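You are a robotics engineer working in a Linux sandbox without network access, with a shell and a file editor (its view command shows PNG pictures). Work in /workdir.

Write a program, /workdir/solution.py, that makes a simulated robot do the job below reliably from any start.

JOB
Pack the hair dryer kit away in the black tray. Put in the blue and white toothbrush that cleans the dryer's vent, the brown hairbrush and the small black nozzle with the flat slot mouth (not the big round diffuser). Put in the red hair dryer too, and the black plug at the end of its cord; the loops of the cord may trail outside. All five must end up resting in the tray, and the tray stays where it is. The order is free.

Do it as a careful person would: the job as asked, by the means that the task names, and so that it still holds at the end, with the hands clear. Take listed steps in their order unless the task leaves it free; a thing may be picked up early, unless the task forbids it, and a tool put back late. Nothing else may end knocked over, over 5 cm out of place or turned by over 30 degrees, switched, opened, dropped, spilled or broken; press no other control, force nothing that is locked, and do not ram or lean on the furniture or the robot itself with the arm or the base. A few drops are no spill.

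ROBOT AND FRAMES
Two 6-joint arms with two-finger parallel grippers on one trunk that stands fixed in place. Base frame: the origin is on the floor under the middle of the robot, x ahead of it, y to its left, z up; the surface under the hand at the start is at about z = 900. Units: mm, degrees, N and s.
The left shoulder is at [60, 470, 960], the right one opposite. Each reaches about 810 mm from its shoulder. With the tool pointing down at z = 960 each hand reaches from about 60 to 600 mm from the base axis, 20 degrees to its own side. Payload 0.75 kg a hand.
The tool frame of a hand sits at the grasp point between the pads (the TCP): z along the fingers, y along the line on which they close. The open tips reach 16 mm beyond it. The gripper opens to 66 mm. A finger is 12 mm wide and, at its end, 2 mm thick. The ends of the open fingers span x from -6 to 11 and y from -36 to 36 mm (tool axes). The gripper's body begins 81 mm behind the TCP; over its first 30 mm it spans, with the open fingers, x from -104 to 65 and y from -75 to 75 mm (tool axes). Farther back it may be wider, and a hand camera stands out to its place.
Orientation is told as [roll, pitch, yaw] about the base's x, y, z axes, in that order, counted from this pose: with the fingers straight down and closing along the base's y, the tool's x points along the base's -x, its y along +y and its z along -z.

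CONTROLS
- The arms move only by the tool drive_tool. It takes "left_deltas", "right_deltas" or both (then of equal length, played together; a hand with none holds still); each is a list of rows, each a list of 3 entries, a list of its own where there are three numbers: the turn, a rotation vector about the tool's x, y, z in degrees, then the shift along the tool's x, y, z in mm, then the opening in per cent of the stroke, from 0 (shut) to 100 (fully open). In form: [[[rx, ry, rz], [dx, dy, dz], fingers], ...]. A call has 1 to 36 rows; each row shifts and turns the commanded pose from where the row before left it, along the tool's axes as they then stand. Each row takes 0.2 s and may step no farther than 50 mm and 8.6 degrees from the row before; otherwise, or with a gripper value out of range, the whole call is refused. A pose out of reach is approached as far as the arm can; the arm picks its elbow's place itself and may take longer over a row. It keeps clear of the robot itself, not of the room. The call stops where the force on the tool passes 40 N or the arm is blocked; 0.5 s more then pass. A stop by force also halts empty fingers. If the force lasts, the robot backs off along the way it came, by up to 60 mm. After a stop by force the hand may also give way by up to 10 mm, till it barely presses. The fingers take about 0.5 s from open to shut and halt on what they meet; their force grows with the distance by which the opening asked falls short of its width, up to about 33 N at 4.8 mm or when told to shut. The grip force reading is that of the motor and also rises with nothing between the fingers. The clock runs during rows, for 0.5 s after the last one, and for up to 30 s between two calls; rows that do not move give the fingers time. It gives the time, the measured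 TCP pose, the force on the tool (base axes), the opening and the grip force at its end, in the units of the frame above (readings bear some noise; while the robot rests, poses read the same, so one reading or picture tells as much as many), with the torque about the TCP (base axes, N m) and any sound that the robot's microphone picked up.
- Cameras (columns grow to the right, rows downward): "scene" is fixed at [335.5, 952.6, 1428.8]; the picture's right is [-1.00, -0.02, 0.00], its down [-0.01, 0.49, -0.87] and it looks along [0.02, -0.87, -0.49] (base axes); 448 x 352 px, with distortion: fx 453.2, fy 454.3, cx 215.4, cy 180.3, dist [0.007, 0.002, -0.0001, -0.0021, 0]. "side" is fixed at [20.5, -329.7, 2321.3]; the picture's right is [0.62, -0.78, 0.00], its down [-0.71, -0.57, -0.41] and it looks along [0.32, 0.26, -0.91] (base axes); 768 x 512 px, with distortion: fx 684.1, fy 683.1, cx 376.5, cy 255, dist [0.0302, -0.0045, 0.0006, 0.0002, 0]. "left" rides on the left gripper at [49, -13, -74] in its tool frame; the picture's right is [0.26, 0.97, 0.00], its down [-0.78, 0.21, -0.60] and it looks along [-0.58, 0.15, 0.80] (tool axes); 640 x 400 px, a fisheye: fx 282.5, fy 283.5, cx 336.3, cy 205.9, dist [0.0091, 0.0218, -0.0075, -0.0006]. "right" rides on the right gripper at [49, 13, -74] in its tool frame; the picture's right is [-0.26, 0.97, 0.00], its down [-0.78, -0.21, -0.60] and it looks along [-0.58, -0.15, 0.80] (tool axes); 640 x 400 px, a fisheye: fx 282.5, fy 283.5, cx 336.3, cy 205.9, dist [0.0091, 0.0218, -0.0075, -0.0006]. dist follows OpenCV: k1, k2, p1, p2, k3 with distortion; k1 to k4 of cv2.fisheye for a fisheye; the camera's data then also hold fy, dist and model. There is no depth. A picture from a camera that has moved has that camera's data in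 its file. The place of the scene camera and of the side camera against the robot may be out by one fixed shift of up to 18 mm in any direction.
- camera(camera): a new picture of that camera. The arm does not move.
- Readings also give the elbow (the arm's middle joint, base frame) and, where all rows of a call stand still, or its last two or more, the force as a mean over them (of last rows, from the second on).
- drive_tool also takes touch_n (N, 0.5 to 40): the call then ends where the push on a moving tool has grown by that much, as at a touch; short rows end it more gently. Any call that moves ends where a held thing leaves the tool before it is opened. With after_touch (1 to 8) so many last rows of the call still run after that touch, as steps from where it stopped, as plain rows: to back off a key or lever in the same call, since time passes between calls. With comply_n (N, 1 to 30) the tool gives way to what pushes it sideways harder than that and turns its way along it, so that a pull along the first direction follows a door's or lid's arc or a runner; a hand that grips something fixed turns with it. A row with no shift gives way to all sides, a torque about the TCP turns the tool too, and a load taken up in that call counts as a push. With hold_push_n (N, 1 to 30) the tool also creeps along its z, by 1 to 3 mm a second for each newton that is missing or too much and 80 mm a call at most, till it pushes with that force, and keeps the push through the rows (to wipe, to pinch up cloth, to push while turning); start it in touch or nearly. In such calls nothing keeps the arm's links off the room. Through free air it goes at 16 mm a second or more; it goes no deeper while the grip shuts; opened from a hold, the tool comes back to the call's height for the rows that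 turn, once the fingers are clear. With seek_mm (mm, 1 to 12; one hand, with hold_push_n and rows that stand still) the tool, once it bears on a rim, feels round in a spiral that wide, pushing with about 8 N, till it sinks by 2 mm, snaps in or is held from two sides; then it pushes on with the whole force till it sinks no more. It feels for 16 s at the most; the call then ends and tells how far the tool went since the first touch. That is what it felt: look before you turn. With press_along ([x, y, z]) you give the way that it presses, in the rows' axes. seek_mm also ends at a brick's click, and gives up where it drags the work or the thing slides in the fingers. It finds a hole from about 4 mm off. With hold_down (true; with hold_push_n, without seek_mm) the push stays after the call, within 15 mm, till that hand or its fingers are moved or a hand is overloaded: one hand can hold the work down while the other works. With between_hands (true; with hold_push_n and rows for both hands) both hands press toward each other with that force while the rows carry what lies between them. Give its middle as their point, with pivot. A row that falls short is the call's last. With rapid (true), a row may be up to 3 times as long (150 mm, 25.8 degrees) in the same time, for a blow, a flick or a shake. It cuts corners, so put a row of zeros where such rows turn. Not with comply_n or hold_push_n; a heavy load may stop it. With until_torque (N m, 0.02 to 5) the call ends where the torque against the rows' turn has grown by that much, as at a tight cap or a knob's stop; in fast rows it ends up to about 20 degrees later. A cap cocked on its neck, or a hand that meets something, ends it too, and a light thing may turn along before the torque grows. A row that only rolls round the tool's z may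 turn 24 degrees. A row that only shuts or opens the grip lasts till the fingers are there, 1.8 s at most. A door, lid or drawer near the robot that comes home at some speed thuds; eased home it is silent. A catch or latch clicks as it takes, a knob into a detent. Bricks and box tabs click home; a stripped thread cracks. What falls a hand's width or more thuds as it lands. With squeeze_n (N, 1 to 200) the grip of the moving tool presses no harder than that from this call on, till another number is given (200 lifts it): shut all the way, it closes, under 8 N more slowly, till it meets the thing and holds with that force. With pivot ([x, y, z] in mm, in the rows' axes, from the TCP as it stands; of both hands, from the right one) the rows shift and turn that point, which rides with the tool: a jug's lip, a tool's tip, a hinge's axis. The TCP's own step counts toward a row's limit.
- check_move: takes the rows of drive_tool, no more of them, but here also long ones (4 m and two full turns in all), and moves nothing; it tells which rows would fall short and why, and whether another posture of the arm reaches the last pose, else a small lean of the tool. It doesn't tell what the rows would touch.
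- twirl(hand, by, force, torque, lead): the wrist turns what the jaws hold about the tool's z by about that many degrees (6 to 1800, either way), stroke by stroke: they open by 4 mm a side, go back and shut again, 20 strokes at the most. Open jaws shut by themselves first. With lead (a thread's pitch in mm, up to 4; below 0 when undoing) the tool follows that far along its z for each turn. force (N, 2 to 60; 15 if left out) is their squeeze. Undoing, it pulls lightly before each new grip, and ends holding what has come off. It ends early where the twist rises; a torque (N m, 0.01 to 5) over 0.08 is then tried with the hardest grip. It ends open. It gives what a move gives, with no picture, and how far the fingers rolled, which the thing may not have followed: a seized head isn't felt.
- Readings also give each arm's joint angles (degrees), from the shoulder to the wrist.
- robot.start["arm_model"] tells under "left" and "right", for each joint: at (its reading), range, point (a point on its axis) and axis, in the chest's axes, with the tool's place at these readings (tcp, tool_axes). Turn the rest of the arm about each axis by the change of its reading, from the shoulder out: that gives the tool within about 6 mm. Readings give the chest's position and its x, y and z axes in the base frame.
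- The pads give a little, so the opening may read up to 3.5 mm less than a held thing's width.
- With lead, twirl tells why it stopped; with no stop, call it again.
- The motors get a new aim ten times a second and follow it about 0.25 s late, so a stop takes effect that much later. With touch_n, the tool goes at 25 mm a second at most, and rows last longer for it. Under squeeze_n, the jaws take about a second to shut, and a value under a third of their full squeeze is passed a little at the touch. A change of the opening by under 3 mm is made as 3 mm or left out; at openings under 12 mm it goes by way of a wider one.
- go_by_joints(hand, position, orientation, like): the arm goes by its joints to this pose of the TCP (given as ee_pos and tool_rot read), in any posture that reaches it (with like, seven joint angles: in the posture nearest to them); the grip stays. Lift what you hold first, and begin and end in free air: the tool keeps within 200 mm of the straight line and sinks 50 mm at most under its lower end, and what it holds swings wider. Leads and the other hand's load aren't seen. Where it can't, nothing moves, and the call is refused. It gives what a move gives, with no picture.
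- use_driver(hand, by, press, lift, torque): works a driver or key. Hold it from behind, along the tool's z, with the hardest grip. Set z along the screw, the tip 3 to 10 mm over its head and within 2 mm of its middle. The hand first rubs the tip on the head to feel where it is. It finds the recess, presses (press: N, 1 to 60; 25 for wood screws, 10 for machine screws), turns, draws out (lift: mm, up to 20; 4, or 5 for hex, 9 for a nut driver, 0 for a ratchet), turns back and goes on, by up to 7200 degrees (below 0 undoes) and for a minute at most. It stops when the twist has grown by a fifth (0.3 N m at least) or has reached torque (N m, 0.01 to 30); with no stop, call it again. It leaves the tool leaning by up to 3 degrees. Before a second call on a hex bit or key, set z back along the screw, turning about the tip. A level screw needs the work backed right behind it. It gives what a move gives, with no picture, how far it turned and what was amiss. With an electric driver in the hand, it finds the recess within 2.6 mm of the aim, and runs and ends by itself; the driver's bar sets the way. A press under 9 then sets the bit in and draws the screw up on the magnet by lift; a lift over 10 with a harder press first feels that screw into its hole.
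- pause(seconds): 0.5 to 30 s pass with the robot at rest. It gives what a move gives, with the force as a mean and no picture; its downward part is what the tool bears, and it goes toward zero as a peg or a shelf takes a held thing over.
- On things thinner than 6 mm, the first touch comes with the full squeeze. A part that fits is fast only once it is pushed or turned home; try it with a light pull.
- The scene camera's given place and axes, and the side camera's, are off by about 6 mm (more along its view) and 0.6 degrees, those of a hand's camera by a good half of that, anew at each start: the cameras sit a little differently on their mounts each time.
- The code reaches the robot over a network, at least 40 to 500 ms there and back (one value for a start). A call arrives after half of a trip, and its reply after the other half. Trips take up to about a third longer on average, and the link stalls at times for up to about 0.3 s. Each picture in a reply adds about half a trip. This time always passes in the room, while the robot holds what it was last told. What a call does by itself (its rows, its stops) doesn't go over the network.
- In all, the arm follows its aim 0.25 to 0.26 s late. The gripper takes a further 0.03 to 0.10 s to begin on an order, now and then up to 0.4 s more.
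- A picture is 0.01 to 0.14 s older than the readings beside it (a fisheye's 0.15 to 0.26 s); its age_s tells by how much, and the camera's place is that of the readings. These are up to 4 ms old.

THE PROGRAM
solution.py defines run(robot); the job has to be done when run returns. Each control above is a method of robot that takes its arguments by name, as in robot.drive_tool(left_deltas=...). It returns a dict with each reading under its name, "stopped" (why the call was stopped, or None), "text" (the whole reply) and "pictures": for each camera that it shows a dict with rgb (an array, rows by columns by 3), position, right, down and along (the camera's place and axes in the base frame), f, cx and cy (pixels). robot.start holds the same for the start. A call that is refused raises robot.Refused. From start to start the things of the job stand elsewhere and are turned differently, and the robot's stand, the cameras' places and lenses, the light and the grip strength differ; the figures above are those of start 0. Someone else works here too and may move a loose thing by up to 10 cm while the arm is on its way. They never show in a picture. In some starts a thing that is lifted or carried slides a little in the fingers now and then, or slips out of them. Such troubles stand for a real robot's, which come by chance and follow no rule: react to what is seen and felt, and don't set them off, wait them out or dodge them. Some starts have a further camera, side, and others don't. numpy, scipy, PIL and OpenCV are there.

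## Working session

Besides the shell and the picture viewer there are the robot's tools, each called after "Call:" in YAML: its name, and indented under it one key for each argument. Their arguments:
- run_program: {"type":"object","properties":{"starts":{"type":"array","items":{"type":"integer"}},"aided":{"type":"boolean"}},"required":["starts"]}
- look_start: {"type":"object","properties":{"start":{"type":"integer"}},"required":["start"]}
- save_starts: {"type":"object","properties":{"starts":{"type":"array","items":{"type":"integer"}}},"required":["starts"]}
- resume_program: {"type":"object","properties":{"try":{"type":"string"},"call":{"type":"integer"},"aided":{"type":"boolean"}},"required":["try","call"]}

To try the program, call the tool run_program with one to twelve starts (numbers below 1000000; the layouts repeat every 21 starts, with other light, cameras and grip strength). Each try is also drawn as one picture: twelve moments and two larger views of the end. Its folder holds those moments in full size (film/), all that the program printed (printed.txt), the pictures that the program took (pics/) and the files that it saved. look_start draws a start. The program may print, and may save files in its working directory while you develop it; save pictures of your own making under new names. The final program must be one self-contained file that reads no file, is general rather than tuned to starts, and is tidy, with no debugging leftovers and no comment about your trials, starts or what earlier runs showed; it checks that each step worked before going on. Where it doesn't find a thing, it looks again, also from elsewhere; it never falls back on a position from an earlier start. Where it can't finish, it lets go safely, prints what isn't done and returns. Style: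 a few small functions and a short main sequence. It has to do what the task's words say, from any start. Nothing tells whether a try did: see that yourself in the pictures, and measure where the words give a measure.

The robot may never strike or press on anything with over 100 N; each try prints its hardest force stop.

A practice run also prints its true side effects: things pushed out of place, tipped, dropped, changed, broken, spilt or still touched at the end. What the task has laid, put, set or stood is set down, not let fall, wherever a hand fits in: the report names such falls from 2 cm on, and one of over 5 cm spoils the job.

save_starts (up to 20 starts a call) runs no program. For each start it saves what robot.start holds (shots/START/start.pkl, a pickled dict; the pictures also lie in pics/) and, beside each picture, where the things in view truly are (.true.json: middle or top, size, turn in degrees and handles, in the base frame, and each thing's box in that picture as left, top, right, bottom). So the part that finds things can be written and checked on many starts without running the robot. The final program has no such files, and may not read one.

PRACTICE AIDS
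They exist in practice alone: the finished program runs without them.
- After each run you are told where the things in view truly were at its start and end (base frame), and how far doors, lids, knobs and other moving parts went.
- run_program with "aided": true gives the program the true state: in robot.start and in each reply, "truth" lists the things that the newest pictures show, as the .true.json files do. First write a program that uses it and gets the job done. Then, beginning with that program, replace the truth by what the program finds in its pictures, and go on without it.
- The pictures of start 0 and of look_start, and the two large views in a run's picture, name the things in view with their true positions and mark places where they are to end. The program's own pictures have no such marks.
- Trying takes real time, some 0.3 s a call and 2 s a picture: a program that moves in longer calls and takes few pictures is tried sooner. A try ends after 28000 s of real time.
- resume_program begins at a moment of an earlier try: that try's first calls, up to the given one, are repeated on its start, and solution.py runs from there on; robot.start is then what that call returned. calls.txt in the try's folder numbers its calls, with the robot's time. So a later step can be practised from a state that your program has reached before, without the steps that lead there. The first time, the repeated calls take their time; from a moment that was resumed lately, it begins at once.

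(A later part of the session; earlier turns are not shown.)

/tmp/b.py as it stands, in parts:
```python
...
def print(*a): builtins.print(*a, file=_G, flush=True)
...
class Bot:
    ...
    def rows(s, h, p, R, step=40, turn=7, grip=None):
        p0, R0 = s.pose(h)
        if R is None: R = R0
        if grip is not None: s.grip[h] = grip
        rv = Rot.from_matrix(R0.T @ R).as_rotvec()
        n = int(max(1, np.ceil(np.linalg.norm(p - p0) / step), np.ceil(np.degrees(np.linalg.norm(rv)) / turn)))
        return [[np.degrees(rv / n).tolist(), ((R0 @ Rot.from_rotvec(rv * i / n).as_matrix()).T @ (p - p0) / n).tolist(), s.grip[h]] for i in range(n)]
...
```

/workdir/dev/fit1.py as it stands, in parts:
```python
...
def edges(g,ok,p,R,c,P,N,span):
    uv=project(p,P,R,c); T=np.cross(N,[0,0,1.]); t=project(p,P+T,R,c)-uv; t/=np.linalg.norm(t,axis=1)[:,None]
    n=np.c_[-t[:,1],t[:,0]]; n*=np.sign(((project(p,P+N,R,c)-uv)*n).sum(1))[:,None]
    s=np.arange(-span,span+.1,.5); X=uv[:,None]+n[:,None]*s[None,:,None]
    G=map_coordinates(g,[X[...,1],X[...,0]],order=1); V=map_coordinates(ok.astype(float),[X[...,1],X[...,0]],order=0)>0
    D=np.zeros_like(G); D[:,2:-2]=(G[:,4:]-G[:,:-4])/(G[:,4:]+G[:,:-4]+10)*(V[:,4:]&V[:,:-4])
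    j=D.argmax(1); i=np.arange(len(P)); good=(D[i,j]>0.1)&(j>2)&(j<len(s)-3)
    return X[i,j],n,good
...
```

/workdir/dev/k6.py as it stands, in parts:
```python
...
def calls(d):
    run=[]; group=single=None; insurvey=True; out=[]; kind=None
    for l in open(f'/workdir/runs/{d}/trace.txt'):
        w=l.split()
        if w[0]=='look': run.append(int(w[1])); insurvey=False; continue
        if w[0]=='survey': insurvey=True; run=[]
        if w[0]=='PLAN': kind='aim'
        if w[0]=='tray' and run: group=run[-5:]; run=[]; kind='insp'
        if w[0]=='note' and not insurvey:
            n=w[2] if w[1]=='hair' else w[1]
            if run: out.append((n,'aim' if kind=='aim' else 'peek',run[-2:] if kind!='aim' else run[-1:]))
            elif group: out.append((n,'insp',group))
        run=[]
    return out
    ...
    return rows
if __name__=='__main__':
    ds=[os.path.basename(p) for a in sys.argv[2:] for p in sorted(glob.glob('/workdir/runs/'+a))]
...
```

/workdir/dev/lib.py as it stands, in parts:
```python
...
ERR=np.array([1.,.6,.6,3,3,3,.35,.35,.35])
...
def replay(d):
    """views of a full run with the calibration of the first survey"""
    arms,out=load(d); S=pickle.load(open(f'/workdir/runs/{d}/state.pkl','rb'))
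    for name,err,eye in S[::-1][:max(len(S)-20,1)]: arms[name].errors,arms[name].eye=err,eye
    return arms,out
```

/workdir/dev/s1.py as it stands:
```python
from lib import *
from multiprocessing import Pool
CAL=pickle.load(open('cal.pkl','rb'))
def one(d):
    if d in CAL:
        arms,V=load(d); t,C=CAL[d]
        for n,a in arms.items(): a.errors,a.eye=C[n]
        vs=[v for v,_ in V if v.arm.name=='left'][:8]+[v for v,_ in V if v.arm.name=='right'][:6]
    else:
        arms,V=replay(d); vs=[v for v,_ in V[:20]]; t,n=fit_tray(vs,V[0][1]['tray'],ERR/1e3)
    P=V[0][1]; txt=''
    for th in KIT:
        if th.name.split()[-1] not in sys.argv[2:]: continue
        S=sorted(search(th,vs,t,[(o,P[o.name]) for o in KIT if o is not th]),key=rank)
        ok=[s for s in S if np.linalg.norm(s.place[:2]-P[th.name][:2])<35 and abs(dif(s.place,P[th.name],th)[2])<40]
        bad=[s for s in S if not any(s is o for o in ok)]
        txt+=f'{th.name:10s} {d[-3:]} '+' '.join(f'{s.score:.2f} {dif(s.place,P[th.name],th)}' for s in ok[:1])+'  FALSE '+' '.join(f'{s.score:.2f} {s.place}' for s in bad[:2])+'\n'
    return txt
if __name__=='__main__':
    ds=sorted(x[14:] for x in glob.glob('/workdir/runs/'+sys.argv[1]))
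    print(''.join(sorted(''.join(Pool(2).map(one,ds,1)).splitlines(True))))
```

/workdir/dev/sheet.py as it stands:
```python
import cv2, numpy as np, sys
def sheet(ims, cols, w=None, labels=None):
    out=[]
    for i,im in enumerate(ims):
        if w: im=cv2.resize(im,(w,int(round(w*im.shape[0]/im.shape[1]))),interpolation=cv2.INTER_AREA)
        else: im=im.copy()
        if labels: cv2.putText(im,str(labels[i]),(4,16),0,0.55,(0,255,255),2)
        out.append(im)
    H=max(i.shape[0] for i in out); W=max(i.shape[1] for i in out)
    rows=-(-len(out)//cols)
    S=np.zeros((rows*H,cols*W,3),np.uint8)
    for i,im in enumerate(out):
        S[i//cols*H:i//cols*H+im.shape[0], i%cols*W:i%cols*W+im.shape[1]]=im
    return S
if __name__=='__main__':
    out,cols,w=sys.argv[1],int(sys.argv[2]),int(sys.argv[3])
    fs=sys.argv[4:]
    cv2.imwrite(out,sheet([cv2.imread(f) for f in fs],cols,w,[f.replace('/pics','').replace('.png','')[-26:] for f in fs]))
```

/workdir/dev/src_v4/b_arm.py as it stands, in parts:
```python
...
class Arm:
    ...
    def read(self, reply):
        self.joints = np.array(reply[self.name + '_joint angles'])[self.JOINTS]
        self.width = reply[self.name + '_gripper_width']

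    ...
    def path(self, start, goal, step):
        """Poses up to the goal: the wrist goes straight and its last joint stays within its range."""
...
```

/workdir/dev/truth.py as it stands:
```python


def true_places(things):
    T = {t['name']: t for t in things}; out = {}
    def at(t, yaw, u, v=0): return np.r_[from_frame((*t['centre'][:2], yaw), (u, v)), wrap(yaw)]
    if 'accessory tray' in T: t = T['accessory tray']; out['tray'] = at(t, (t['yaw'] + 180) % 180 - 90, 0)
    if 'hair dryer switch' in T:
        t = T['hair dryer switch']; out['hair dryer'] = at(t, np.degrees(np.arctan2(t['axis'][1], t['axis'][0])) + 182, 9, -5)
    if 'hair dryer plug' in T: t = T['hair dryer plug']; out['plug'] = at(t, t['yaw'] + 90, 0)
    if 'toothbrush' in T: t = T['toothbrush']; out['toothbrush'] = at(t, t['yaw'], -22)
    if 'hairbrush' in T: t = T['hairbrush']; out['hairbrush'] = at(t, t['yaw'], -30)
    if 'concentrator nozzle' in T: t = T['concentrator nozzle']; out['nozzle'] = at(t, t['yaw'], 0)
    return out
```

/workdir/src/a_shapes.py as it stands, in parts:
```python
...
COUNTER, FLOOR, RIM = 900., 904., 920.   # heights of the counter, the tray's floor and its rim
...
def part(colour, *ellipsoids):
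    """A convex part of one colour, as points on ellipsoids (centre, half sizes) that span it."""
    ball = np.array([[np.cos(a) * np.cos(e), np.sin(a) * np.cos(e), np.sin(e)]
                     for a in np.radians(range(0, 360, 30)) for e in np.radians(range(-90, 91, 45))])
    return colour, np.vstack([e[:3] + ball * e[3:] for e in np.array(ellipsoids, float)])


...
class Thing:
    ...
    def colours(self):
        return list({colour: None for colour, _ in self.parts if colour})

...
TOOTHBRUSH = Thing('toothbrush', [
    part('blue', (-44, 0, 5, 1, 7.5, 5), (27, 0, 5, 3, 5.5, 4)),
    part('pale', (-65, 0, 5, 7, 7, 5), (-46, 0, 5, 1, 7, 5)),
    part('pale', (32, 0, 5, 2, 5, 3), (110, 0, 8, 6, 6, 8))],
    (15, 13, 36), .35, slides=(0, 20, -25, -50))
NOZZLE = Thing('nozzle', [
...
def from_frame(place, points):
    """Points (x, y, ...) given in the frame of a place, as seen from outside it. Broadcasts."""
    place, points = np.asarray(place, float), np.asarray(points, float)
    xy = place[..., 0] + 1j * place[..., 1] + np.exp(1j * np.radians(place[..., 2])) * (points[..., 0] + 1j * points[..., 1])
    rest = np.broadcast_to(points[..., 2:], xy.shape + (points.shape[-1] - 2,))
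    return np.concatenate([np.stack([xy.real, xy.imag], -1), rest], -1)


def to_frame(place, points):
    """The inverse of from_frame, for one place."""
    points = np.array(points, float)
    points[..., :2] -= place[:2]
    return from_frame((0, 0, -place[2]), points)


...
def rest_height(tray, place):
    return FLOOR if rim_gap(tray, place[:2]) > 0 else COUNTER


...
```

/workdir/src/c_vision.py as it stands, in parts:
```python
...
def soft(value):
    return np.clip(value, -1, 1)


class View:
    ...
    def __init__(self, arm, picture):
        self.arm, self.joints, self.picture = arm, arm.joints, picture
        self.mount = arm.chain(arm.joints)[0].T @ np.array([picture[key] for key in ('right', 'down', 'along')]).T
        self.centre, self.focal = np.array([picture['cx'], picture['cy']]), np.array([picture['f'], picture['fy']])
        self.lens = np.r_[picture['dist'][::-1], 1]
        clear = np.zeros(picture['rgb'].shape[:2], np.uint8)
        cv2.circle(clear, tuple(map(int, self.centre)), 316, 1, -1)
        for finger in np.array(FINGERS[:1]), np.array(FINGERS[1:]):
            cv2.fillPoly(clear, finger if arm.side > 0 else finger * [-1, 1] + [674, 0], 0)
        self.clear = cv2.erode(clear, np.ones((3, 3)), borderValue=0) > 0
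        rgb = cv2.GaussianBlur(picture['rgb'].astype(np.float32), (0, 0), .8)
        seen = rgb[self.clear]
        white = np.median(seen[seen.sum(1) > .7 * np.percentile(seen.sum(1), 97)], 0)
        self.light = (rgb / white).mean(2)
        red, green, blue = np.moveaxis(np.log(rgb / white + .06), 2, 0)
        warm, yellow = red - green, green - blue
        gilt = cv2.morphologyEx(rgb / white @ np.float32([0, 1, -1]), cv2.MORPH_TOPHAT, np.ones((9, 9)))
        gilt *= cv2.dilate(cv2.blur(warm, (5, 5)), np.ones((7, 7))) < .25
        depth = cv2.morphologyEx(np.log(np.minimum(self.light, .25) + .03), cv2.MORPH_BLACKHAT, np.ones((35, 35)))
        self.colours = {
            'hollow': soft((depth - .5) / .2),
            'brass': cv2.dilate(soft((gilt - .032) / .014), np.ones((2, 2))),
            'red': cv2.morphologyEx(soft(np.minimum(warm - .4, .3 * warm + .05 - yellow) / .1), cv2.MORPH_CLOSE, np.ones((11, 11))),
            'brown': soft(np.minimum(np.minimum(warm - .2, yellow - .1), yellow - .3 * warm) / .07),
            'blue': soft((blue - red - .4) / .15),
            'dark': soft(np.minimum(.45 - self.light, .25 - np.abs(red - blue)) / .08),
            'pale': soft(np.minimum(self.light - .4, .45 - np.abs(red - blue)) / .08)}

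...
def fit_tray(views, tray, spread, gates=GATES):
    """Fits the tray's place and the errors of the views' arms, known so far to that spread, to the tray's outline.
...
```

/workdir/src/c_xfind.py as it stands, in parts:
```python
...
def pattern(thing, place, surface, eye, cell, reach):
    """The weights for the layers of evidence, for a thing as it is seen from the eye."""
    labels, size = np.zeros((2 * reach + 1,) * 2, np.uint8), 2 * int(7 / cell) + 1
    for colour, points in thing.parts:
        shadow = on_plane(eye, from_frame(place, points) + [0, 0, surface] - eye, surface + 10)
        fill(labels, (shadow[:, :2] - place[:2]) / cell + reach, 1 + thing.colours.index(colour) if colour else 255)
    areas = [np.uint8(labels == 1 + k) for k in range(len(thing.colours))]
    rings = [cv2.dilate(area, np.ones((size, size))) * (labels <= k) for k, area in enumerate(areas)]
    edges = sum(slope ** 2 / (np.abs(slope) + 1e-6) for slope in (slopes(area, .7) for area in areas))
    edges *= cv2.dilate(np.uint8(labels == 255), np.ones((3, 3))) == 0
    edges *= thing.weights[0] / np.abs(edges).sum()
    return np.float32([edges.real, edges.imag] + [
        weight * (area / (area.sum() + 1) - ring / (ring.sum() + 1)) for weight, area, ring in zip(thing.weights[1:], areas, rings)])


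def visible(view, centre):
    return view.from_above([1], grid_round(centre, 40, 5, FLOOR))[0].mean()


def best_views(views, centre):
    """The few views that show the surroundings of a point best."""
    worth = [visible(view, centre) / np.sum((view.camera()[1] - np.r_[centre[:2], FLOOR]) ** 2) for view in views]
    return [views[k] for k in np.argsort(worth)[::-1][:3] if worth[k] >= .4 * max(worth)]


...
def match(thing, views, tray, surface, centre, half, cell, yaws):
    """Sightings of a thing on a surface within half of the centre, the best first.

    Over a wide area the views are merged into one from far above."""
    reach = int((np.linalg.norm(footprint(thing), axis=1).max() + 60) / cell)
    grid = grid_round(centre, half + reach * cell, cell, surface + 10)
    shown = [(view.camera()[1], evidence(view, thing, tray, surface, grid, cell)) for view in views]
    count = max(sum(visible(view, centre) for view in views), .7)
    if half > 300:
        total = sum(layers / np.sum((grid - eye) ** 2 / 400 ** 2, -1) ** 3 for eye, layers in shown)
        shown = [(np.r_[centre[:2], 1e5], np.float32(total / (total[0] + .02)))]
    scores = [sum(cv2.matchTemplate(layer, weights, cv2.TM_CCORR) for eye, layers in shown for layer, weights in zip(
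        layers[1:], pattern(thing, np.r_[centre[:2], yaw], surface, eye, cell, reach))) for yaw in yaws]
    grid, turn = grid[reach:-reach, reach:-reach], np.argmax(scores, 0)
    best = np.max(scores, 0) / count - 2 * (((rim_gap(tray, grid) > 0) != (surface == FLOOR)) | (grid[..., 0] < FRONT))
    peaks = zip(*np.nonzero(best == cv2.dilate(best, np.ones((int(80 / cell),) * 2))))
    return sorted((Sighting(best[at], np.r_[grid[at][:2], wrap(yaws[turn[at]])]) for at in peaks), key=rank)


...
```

View /workdir/v/a.png

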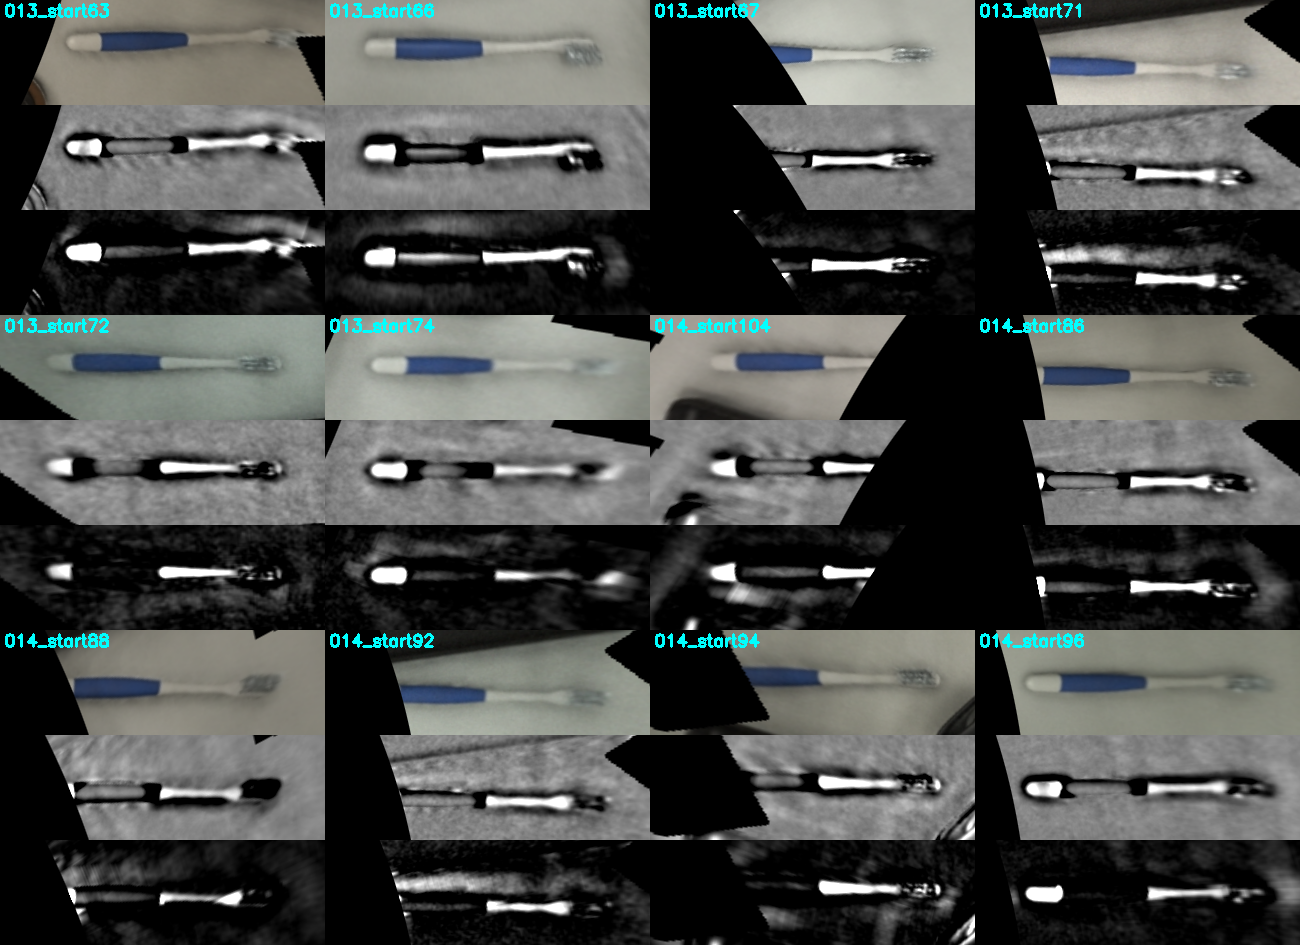

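```bash
cd /workdir; cp -r src dev/src_v5; python - <<'E'
import re
def sub(f,a,b):
    s=open(f).read(); assert a in s,(f,a); open(f,'w').write(s.replace(a,b))
sub('src/c_vision.py',"""            'pale': soft(np.minimum(self.light - .4, .45 - np.abs(red - blue)) / .08)}""",
"""            'pale': soft((cv2.morphologyEx(self.light, cv2.MORPH_TOPHAT, np.ones((27, 27))) - .1) / .05)}""")
sub('src/a_shapes.py',"(15, 13, 36), .35, slides","(15, 13, 36), .4, (.3, .3, .15), slides")
sub('src/c_xfind.py',"""    return np.float32([edges.real, edges.imag] + [
        weight""","""    return np.float32([(labels > 0) / np.sum(labels > 0), edges.real, edges.imag] + [
        weight""")
sub('src/c_xfind.py',"""    count = max(sum(visible(view, centre) for view in views), .7)
""","")
sub('src/c_xfind.py',"""    scores = [sum(cv2.matchTemplate(layer, weights, cv2.TM_CCORR) for eye, layers in shown for layer, weights in zip(
        layers[1:], pattern(thing, np.r_[centre[:2], yaw], surface, eye, cell, reach))) for yaw in yaws]
""","""    scores = []
    for yaw in yaws:
        seen, *marks = np.sum([[cv2.matchTemplate(layer, weights, cv2.TM_CCORR) for layer, weights in zip(
            layers, pattern(thing, np.r_[centre[:2], yaw], surface, eye, cell, reach))] for eye, layers in shown], 0)
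        scores.append(sum(marks) / np.maximum(seen, 1 if thing.black else .6))
""")
sub('src/c_xfind.py',"np.max(scores, 0) / count - 2","np.max(scores, 0) - 2")
E
cd dev; export OMP_NUM_THREADS=1; time W=2 python k6.py dryer,hairbrush,toothbrush '01[34]*'
```

```text
dryer aim in 20 bad 0 T [43. 52. 57.] F [27. 35. 53.] margin [ 2. 20. 30.] err [-0.9 -1.7  0.3] [2.4 2.1 2.1]
     dryer aim 71 89 T 0.43 [-1 0 1] F 0.41 [ -3 37 -15]
     dryer aim 71 98 T 0.57 [-0 -0 -1] F 0.53 [ -3 17 -19]
dryer aim out 26 bad 2 T [48. 59. 69.] F [27. 32. 70.] margin [-23.  29.  43.] err [ 6.8  3.2 -2.3] [4.6 1.4 2.9]
     dryer aim 71 27 T 0.48 [ 1 2 -3] F 0.70 [17 3 -3]
     dryer aim 66 39 T 0.55 [-4 2 3] F 0.57 [16 32 36]
dryer insp in 55 bad 0 T [53. 58. 64.] F [21. 32. 48.] margin [19. 29. 42.] err [-1.2 -2.  -0.1] [2.8 3.  2.1]
     dryer insp 88 56 T 0.61 [-3 -5 3] F 0.42 [-118  37 161]
     dryer insp 74 56 T 0.68 [-2 -4 0] F 0.48 [ -44  -6 -178]
dryer insp out 1 bad 0 T [80. 80. 80.] F [27. 27. 27.] margin [53. 53. 53.] err [ 5.9  3.5 -3.7] [0. 0. 0.]
     dryer insp 86 30 T 0.80 [ 6 3 -4] F 0.27 [-31 10 166]
hairbrush aim out 30 bad 1 T [ 0. 53. 80.] F [42. 50. 64.] margin [-64.  27.  34.] err [-5.6 -0.7 -0.1] [3.  1.7 0.4]
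     hairbrush aim 72 72 T 0.00 F 0.64 [-13  2 -0]
     hairbrush aim 74 62 T 0.41 [-1 0 -0] F 0.31 [ -2 -1 164]
hairbrush insp in 32 bad 5 T [69. 73. 77.] F [ 53.  91. 110.] margin [-33. -10.  22.] err [-6.6  0.1  0.2] [2.5 1.4 0.9]
     hairbrush insp 96 46 T 0.76 [-11  1  0] F 1.09 [ -86  1 -180]
     hairbrush insp 92 66 T 0.77 [-8 3 -1] F 1.10 [-81  3 179]
toothbrush aim in 2 bad 2 T [96. 96. 97.] F [105. 107. 107.] margin [-11. -11.  -8.] err [ 0.3  0.4 -0.2] [0.9 0.2 0. ]
     toothbrush aim 92 80 T 0.96 [-1 0 -0] F 1.07 [-15  0 180]
     toothbrush aim 92 81 T 0.98 [ 1 1 -0] F 1.04 [-13  1 178]
toothbrush aim out 24 bad 14 T [77. 79. 84.] F [ 94. 105. 109.] margin [-24. -23. -13.] err [-5.9  0.5  0. ] [1.6 1.  0.7]
     toothbrush aim 92 73 T 0.84 [-8 1 -0] F 1.09 [-22  1 180]
     toothbrush aim 96 53 T 0.81 [-5 2 -0] F 1.05 [-21  2 179]
toothbrush insp in 25 bad 3 T [81. 88. 97.] F [ 81.  97. 105.] margin [-9. -0. 17.] err [-3.4  0.4  0. ] [1.6 0.7 0.5]
     toothbrush insp 71 106 T 0.96 [-8 1 -0] F 1.05 [-23  1 180]
     toothbrush insp 74 92 T 0.96 [-2 1 -1] F 1.03 [-20  2 179]
toothbrush insp out 10 bad 7 T [28. 28. 63.] F [82. 96. 96.] margin [-22. -21. -17.] err [-5.3  1.1  2.7] [0.9 0.6 2.7]
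     toothbrush insp 71 56 T 0.61 [-6 2 2] F 0.83 [ -21  1 -178]
     toothbrush insp 71 92 T 0.66 [-6 1 2] F 0.87 [ -20  1 -176]
real	5m20.253s
user	10m0.160s
sys	0m5.472s
```

```bash
cd /workdir; cp dev/src_v5/c_xfind.py src/; cd dev; export OMP_NUM_THREADS=1; time W=2 python k6.py toothbrush '01[34]*'; python s1.py '01[34]*' toothbrush
```

```text
toothbrush aim in 2 bad 0 T [85. 85. 85.] F [73. 73. 73.] margin [12. 12. 12.] err [ 1.6  0.7 -0.1] [0.6 0.3 0.1]
     toothbrush aim 92 80 T 0.85 [ 1 1 -0] F 0.73 [-15  1 180]
     toothbrush aim 92 81 T 0.86 [ 2 0 -0] F 0.73 [-13  1 178]
toothbrush aim out 24 bad 0 T [72. 74. 78.] F [70. 74. 75.] margin [2. 5. 9.] err [-5.9  0.5 -0.3] [1.6 0.9 0.8]
     toothbrush aim 66 52 T 0.74 [-8 -2 0] F 0.71 [ -23  -2 -178]
     toothbrush aim 88 55 T 0.77 [-9 1 -1] F 0.75 [-24  1 179]
toothbrush insp in 25 bad 0 T [73. 83. 90.] F [71. 76. 82.] margin [11. 14. 20.] err [-3.6  0.3  0.1] [2.1 0.7 0.4]
     toothbrush insp 71 113 T 0.93 [-3 1 -0] F 0.82 [ -22  1 -178]
     toothbrush insp 92 74 T 0.73 [-2 -1 0] F 0.62 [ -18  -1 -178]
toothbrush insp out 10 bad 3 T [28. 29. 60.] F [60. 64. 66.] margin [-1. -1.  2.] err [-4.6  1.2  2.8] [0.8 0.4 2.4]
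     toothbrush insp 92 66 T 0.63 [-6 1 -0] F 0.64 [-19  1 180]
     toothbrush insp 92 58 T 0.59 [-5 2 2] F 0.60 [ -18  2 -178]
toothbrush 104 0.74 [-4.2 -4.4  1. ]  FALSE 0.66 [578. 313. -18.] 0.54 [588.2 309.6 -18. ]
toothbrush t63 0.73 [14.8 -8.6 -2. ]  FALSE 0.69 [527.  328.5 160. ] 0.30 [528.1 -40.7 176. ]
toothbrush t66 0.70 [-13.5  -0.5  -1. ]  FALSE 0.61 [573.5 367.5 100. ] 0.34 [ 448.9 -121.   178. ]
toothbrush t67 0.72 [-4.7  1.  -1. ]  FALSE 0.64 [ 536.  262. -154.] 0.49 [ 524.8  254.7 -152. ]
toothbrush t71 0.62 [-7.5 11.8  3. ]  FALSE 0.63 [ 520.5  305.  -168. ] 0.55 [ 523.6  305.1 -166. ]
toothbrush t72 0.66 [-13.6  -5.1   0. ]  FALSE 0.64 [703.5 288.5   8. ] 0.28 [ 495.7  -70.  -180. ]
toothbrush t74 0.78 [ 0.3 -1.2  1. ]  FALSE 0.70 [597. 325. 170.] 0.37 [452.8 -21.3   2. ]
toothbrush t86 0.77 [-10.7   7.2   1. ]  FALSE 0.70 [ 496.5  232.5 -176. ] 0.20 [268.  127.5 -88. ]
toothbrush t88 0.72 [-6.4  0.3 -1. ]  FALSE 0.64 [ 537.5  262.  -154. ] 0.50 [ 524.6  254.4 -152. ]
toothbrush t92 0.63 [-6.8 10.1  1. ]  FALSE 0.64 [ 521.5  304.  -168. ] 0.56 [ 523.9  303.  -166. ]
toothbrush t94 0.80 [-7.3 -5.8  1. ]  FALSE 0.69 [674.  262.5 -16. ] 0.63 [683.7 259.9 -18. ]
toothbrush t96 0.66 [ 3.3  0.6 -1. ]  FALSE 0.64 [ 556.  353. -170.] 0.35 [547.2 -24.  178. ]

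real	1m33.128s
user	2m54.847s
sys	0m3.546s
```

```bash
cd /workdir/dev; export OMP_NUM_THREADS=1; cat > t5.py <<'E'
"""toothbrush: true against flipped, for variants of the pale layer"""
from lib import *
from multiprocessing import Pool
import os
from k6 import calls
th=TOOTHBRUSH
def med(L,k): return L-cv2.medianBlur(np.uint8(np.clip(L*200,0,255)),k)/200
def top(L,k): return cv2.morphologyEx(L,cv2.MORPH_TOPHAT,np.ones((k,k)))
VAR={'top27':lambda L:soft((top(L,27)-.1)/.05),'top17':lambda L:soft((top(L,17)-.07)/.04),'top21':lambda L:soft((top(L,21)-.07)/.04),'med31':lambda L:soft((med(L,31)-.03)/.03),'med41':lambda L:soft((med(L,41)-.03)/.03),'med41b':lambda L:soft((med(L,41)-.02)/.04),'med25':lambda L:soft((med(L,25)-.02)/.03)}
def one(d):
    arms,out=replay(d); rows=[]
    tray0=fit_tray([v for v,P in out[:20]],out[0][1]['tray'],ERR/1e3)[0]; off=tray0-out[0][1]['tray']; c0=out[0][1]['tray']
    def conv(p): return np.r_[from_frame(tray0,to_frame(c0,p[:2])),p[2]+off[2]]
    for n,kind,ids in [('toothbrush','survey',list(range(20)))]+calls(d):
        if n!='toothbrush': continue
        P=out[ids[-1]][1]; tray=conv(P['tray']); t=conv(P[th.name]); views=best_views([out[k][0] for k in ids],t); sf=rest_height(tray,t)
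        f=np.r_[from_frame(t,(-19,0)),t[2]+180]; r=[]
        for name,fn in VAR.items():
            for v in views: v.colours['pale']=fn(v.light)
            r.append([match(th,views,tray,sf,p,12,1.5,p[2]+np.arange(-4,5,2))[0].score for p in (t,f)])
        rows.append((kind+(' in' if sf==FLOOR else ' out'),r))
    return rows
if __name__=='__main__':
    th.weights=(.25,.25,.25)
    ds=[os.path.basename(p) for a in sys.argv[2:] for p in sorted(glob.glob('/workdir/runs/'+a))]
    R=[x for r in Pool(2).map(one,ds,1) for x in r]
    for key in sorted({r[0] for r in R}):
        A=np.array([r[1] for r in R if r[0]==key])*100
        for k,name in enumerate(VAR): print(key,len(A),name,'T',np.percentile(A[:,k,0],[0,10,50]).round(),'margin',np.percentile(A[:,k,0]-A[:,k,1],[0,10,50]).round())
E
sed -i 's/^th=TOOTHBRUSH/th=TOOTHBRUSH; th.weights=(.25,.25,.25)/' t5.py; time python t5.py x '01[34]*'
```

```text
aim in 2 top27 T [77. 77. 78.] margin [8. 8. 8.]
aim in 2 top17 T [79. 79. 79.] margin [9. 9. 9.]
aim in 2 top21 T [78. 78. 79.] margin [9. 9. 9.]
aim in 2 med31 T [75. 75. 76.] margin [5. 5. 6.]
aim in 2 med41 T [77. 77. 78.] margin [8. 8. 8.]
aim in 2 med41b T [76. 77. 77.] margin [9. 9. 9.]
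aim in 2 med25 T [74. 74. 74.] margin [5. 5. 5.]
aim out 24 top27 T [66. 67. 72.] margin [ 5.  6. 11.]
aim out 24 top17 T [66. 67. 74.] margin [ 5.  6. 12.]
aim out 24 top21 T [65. 68. 74.] margin [ 5.  6. 12.]
aim out 24 med31 T [64. 66. 70.] margin [2. 5. 9.]
aim out 24 med41 T [64. 66. 70.] margin [2. 5. 7.]
aim out 24 med41b T [63. 65. 69.] margin [0. 3. 7.]
aim out 24 med25 T [63. 64. 68.] margin [1. 4. 9.]
insp in 25 top27 T [68. 79. 89.] margin [14. 19. 25.]
insp in 25 top17 T [71. 80. 89.] margin [16. 18. 26.]
insp in 25 top21 T [69. 80. 89.] margin [15. 18. 25.]
insp in 25 med31 T [69. 80. 88.] margin [13. 18. 26.]
insp in 25 med41 T [68. 79. 88.] margin [13. 18. 26.]
insp in 25 med41b T [68. 77. 84.] margin [12. 16. 24.]
insp in 25 med25 T [68. 78. 86.] margin [13. 17. 24.]
insp out 10 top27 T [24. 26. 50.] margin [-3. -1.  1.]
insp out 10 top17 T [19. 22. 54.] margin [-0. -0.  2.]
insp out 10 top21 T [19. 22. 52.] margin [-1.  0.  2.]
insp out 10 med31 T [25. 27. 56.] margin [-2. -2.  0.]
insp out 10 med41 T [23. 25. 55.] margin [-4. -3. -0.]
insp out 10 med41b T [23. 25. 54.] margin [-3. -3. -1.]
insp out 10 med25 T [25. 27. 56.] margin [-1. -1.  1.]
survey out 12 top27 T [55. 58. 60.] margin [-2. -0.  4.]
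survey out 12 top17 T [59. 60. 64.] margin [1. 2. 7.]
survey out 12 top21 T [57. 59. 64.] margin [-0.  2.  6.]
survey out 12 med31 T [56. 58. 61.] margin [-1.  0.  2.]
survey out 12 med41 T [54. 55. 59.] margin [-3. -1.  1.]
survey out 12 med41b T [53. 55. 59.] margin [-3. -1.  0.]
survey out 12 med25 T [58. 59. 63.] margin [0. 1. 3.]
real	1m22.129s
user	2m36.309s
sys	0m2.534s
```

```bash
cd /workdir/dev; export OMP_NUM_THREADS=1; python - <<'E'
s=open('t5.py').read()
s=s.replace("def one(d):","""B=part('blue', (-44, 0, 5, 1, 7.5, 5), (27, 0, 5, 3, 5.5, 4)); TAIL=((-65, 0, 5, 7, 7, 5), (-46, 0, 5, 1, 7, 5)); NECK=((32, 0, 5, 2, 5, 3), (110, 0, 8, 6, 6, 8))
MOD={'old':replace(th),
 'headNone':replace(th,parts=[B,part('pale',*TAIL),part('pale',(32, 0, 5, 2, 5, 3),(86,0,5,1,5,3)),part(None,(92,0,8,5,6,8),(110, 0, 8, 6, 6, 8))]),
 'neck':replace(th,parts=[B,part(None,*TAIL),part('pale',(32, 0, 5, 2, 5, 3),(86,0,5,1,5,3)),part(None,(92,0,8,5,6,8),(110, 0, 8, 6, 6, 8))]),
 'far':replace(th,parts=[B,part(None,*TAIL),part(None,*NECK),part('pale',(58, 0, 5, 1, 4.5, 3),(86,0,5,1,5,3))],weights=(.25,.3,.2)),
 'far2':replace(th,parts=[B,part(None,*TAIL),part(None,(32, 0, 5, 2, 5, 3),(50,0,5,1,4.5,3)),part('pale',(52, 0, 5, 1, 4.5, 3),(86,0,5,1,5,3)),part(None,(92,0,8,5,6,8),(110, 0, 8, 6, 6, 8))],weights=(.25,.3,.2))}
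VAR=MOD
def one(d):""").replace("""for name,fn in VAR.items():
            for v in views: v.colours['pale']=fn(v.light)
            r.append([match(th,""","""for name,m in VAR.items():
            for v in views: v.colours['pale']=soft((top(v.light,19)-.07)/.04)
            r.append([match(m,""")
open('t6.py','w').write(s)
E
time python t6.py x '01[34]*'
```

```text
aim in 2 old T [79. 79. 79.] margin [9. 9. 9.]
aim in 2 headNone T [82. 82. 83.] margin [6. 6. 7.]
aim in 2 neck T [101. 101. 102.] margin [40. 40. 41.]
aim in 2 far T [102. 103. 103.] margin [29. 29. 30.]
aim in 2 far2 T [102. 102. 103.] margin [31. 31. 32.]
aim out 24 old T [66. 68. 74.] margin [ 5.  6. 12.]
aim out 24 headNone T [72. 74. 80.] margin [ 2.  4. 11.]
aim out 24 neck T [67. 74. 84.] margin [-1.  2. 15.]
aim out 24 far T [68. 76. 93.] margin [ 3.  6. 27.]
aim out 24 far2 T [65. 73. 89.] margin [ 1.  5. 25.]
insp in 25 old T [69. 80. 89.] margin [15. 18. 25.]
insp in 25 headNone T [76. 83. 91.] margin [11. 15. 22.]
insp in 25 neck T [77. 86. 98.] margin [12. 23. 34.]
insp in 25 far T [ 82.  89. 103.] margin [20. 25. 34.]
insp in 25 far2 T [ 81.  88. 102.] margin [20. 28. 36.]
insp out 10 old T [19. 22. 53.] margin [-1. -1.  2.]
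insp out 10 headNone T [26. 26. 57.] margin [-2.  1.  2.]
insp out 10 neck T [29. 30. 62.] margin [-5.  1.  8.]
insp out 10 far T [43. 43. 72.] margin [ 3.  8. 11.]
insp out 10 far2 T [34. 34. 71.] margin [ 4.  5. 11.]
survey out 12 old T [58. 60. 64.] margin [0. 2. 6.]
survey out 12 headNone T [63. 65. 71.] margin [1. 2. 6.]
survey out 12 neck T [57. 71. 77.] margin [-13.   5.  16.]
survey out 12 far T [67. 77. 83.] margin [ 3. 14. 19.]
survey out 12 far2 T [64. 73. 79.] margin [-1. 10. 21.]
real	1m8.917s
user	2m8.339s
sys	0m2.445s
```

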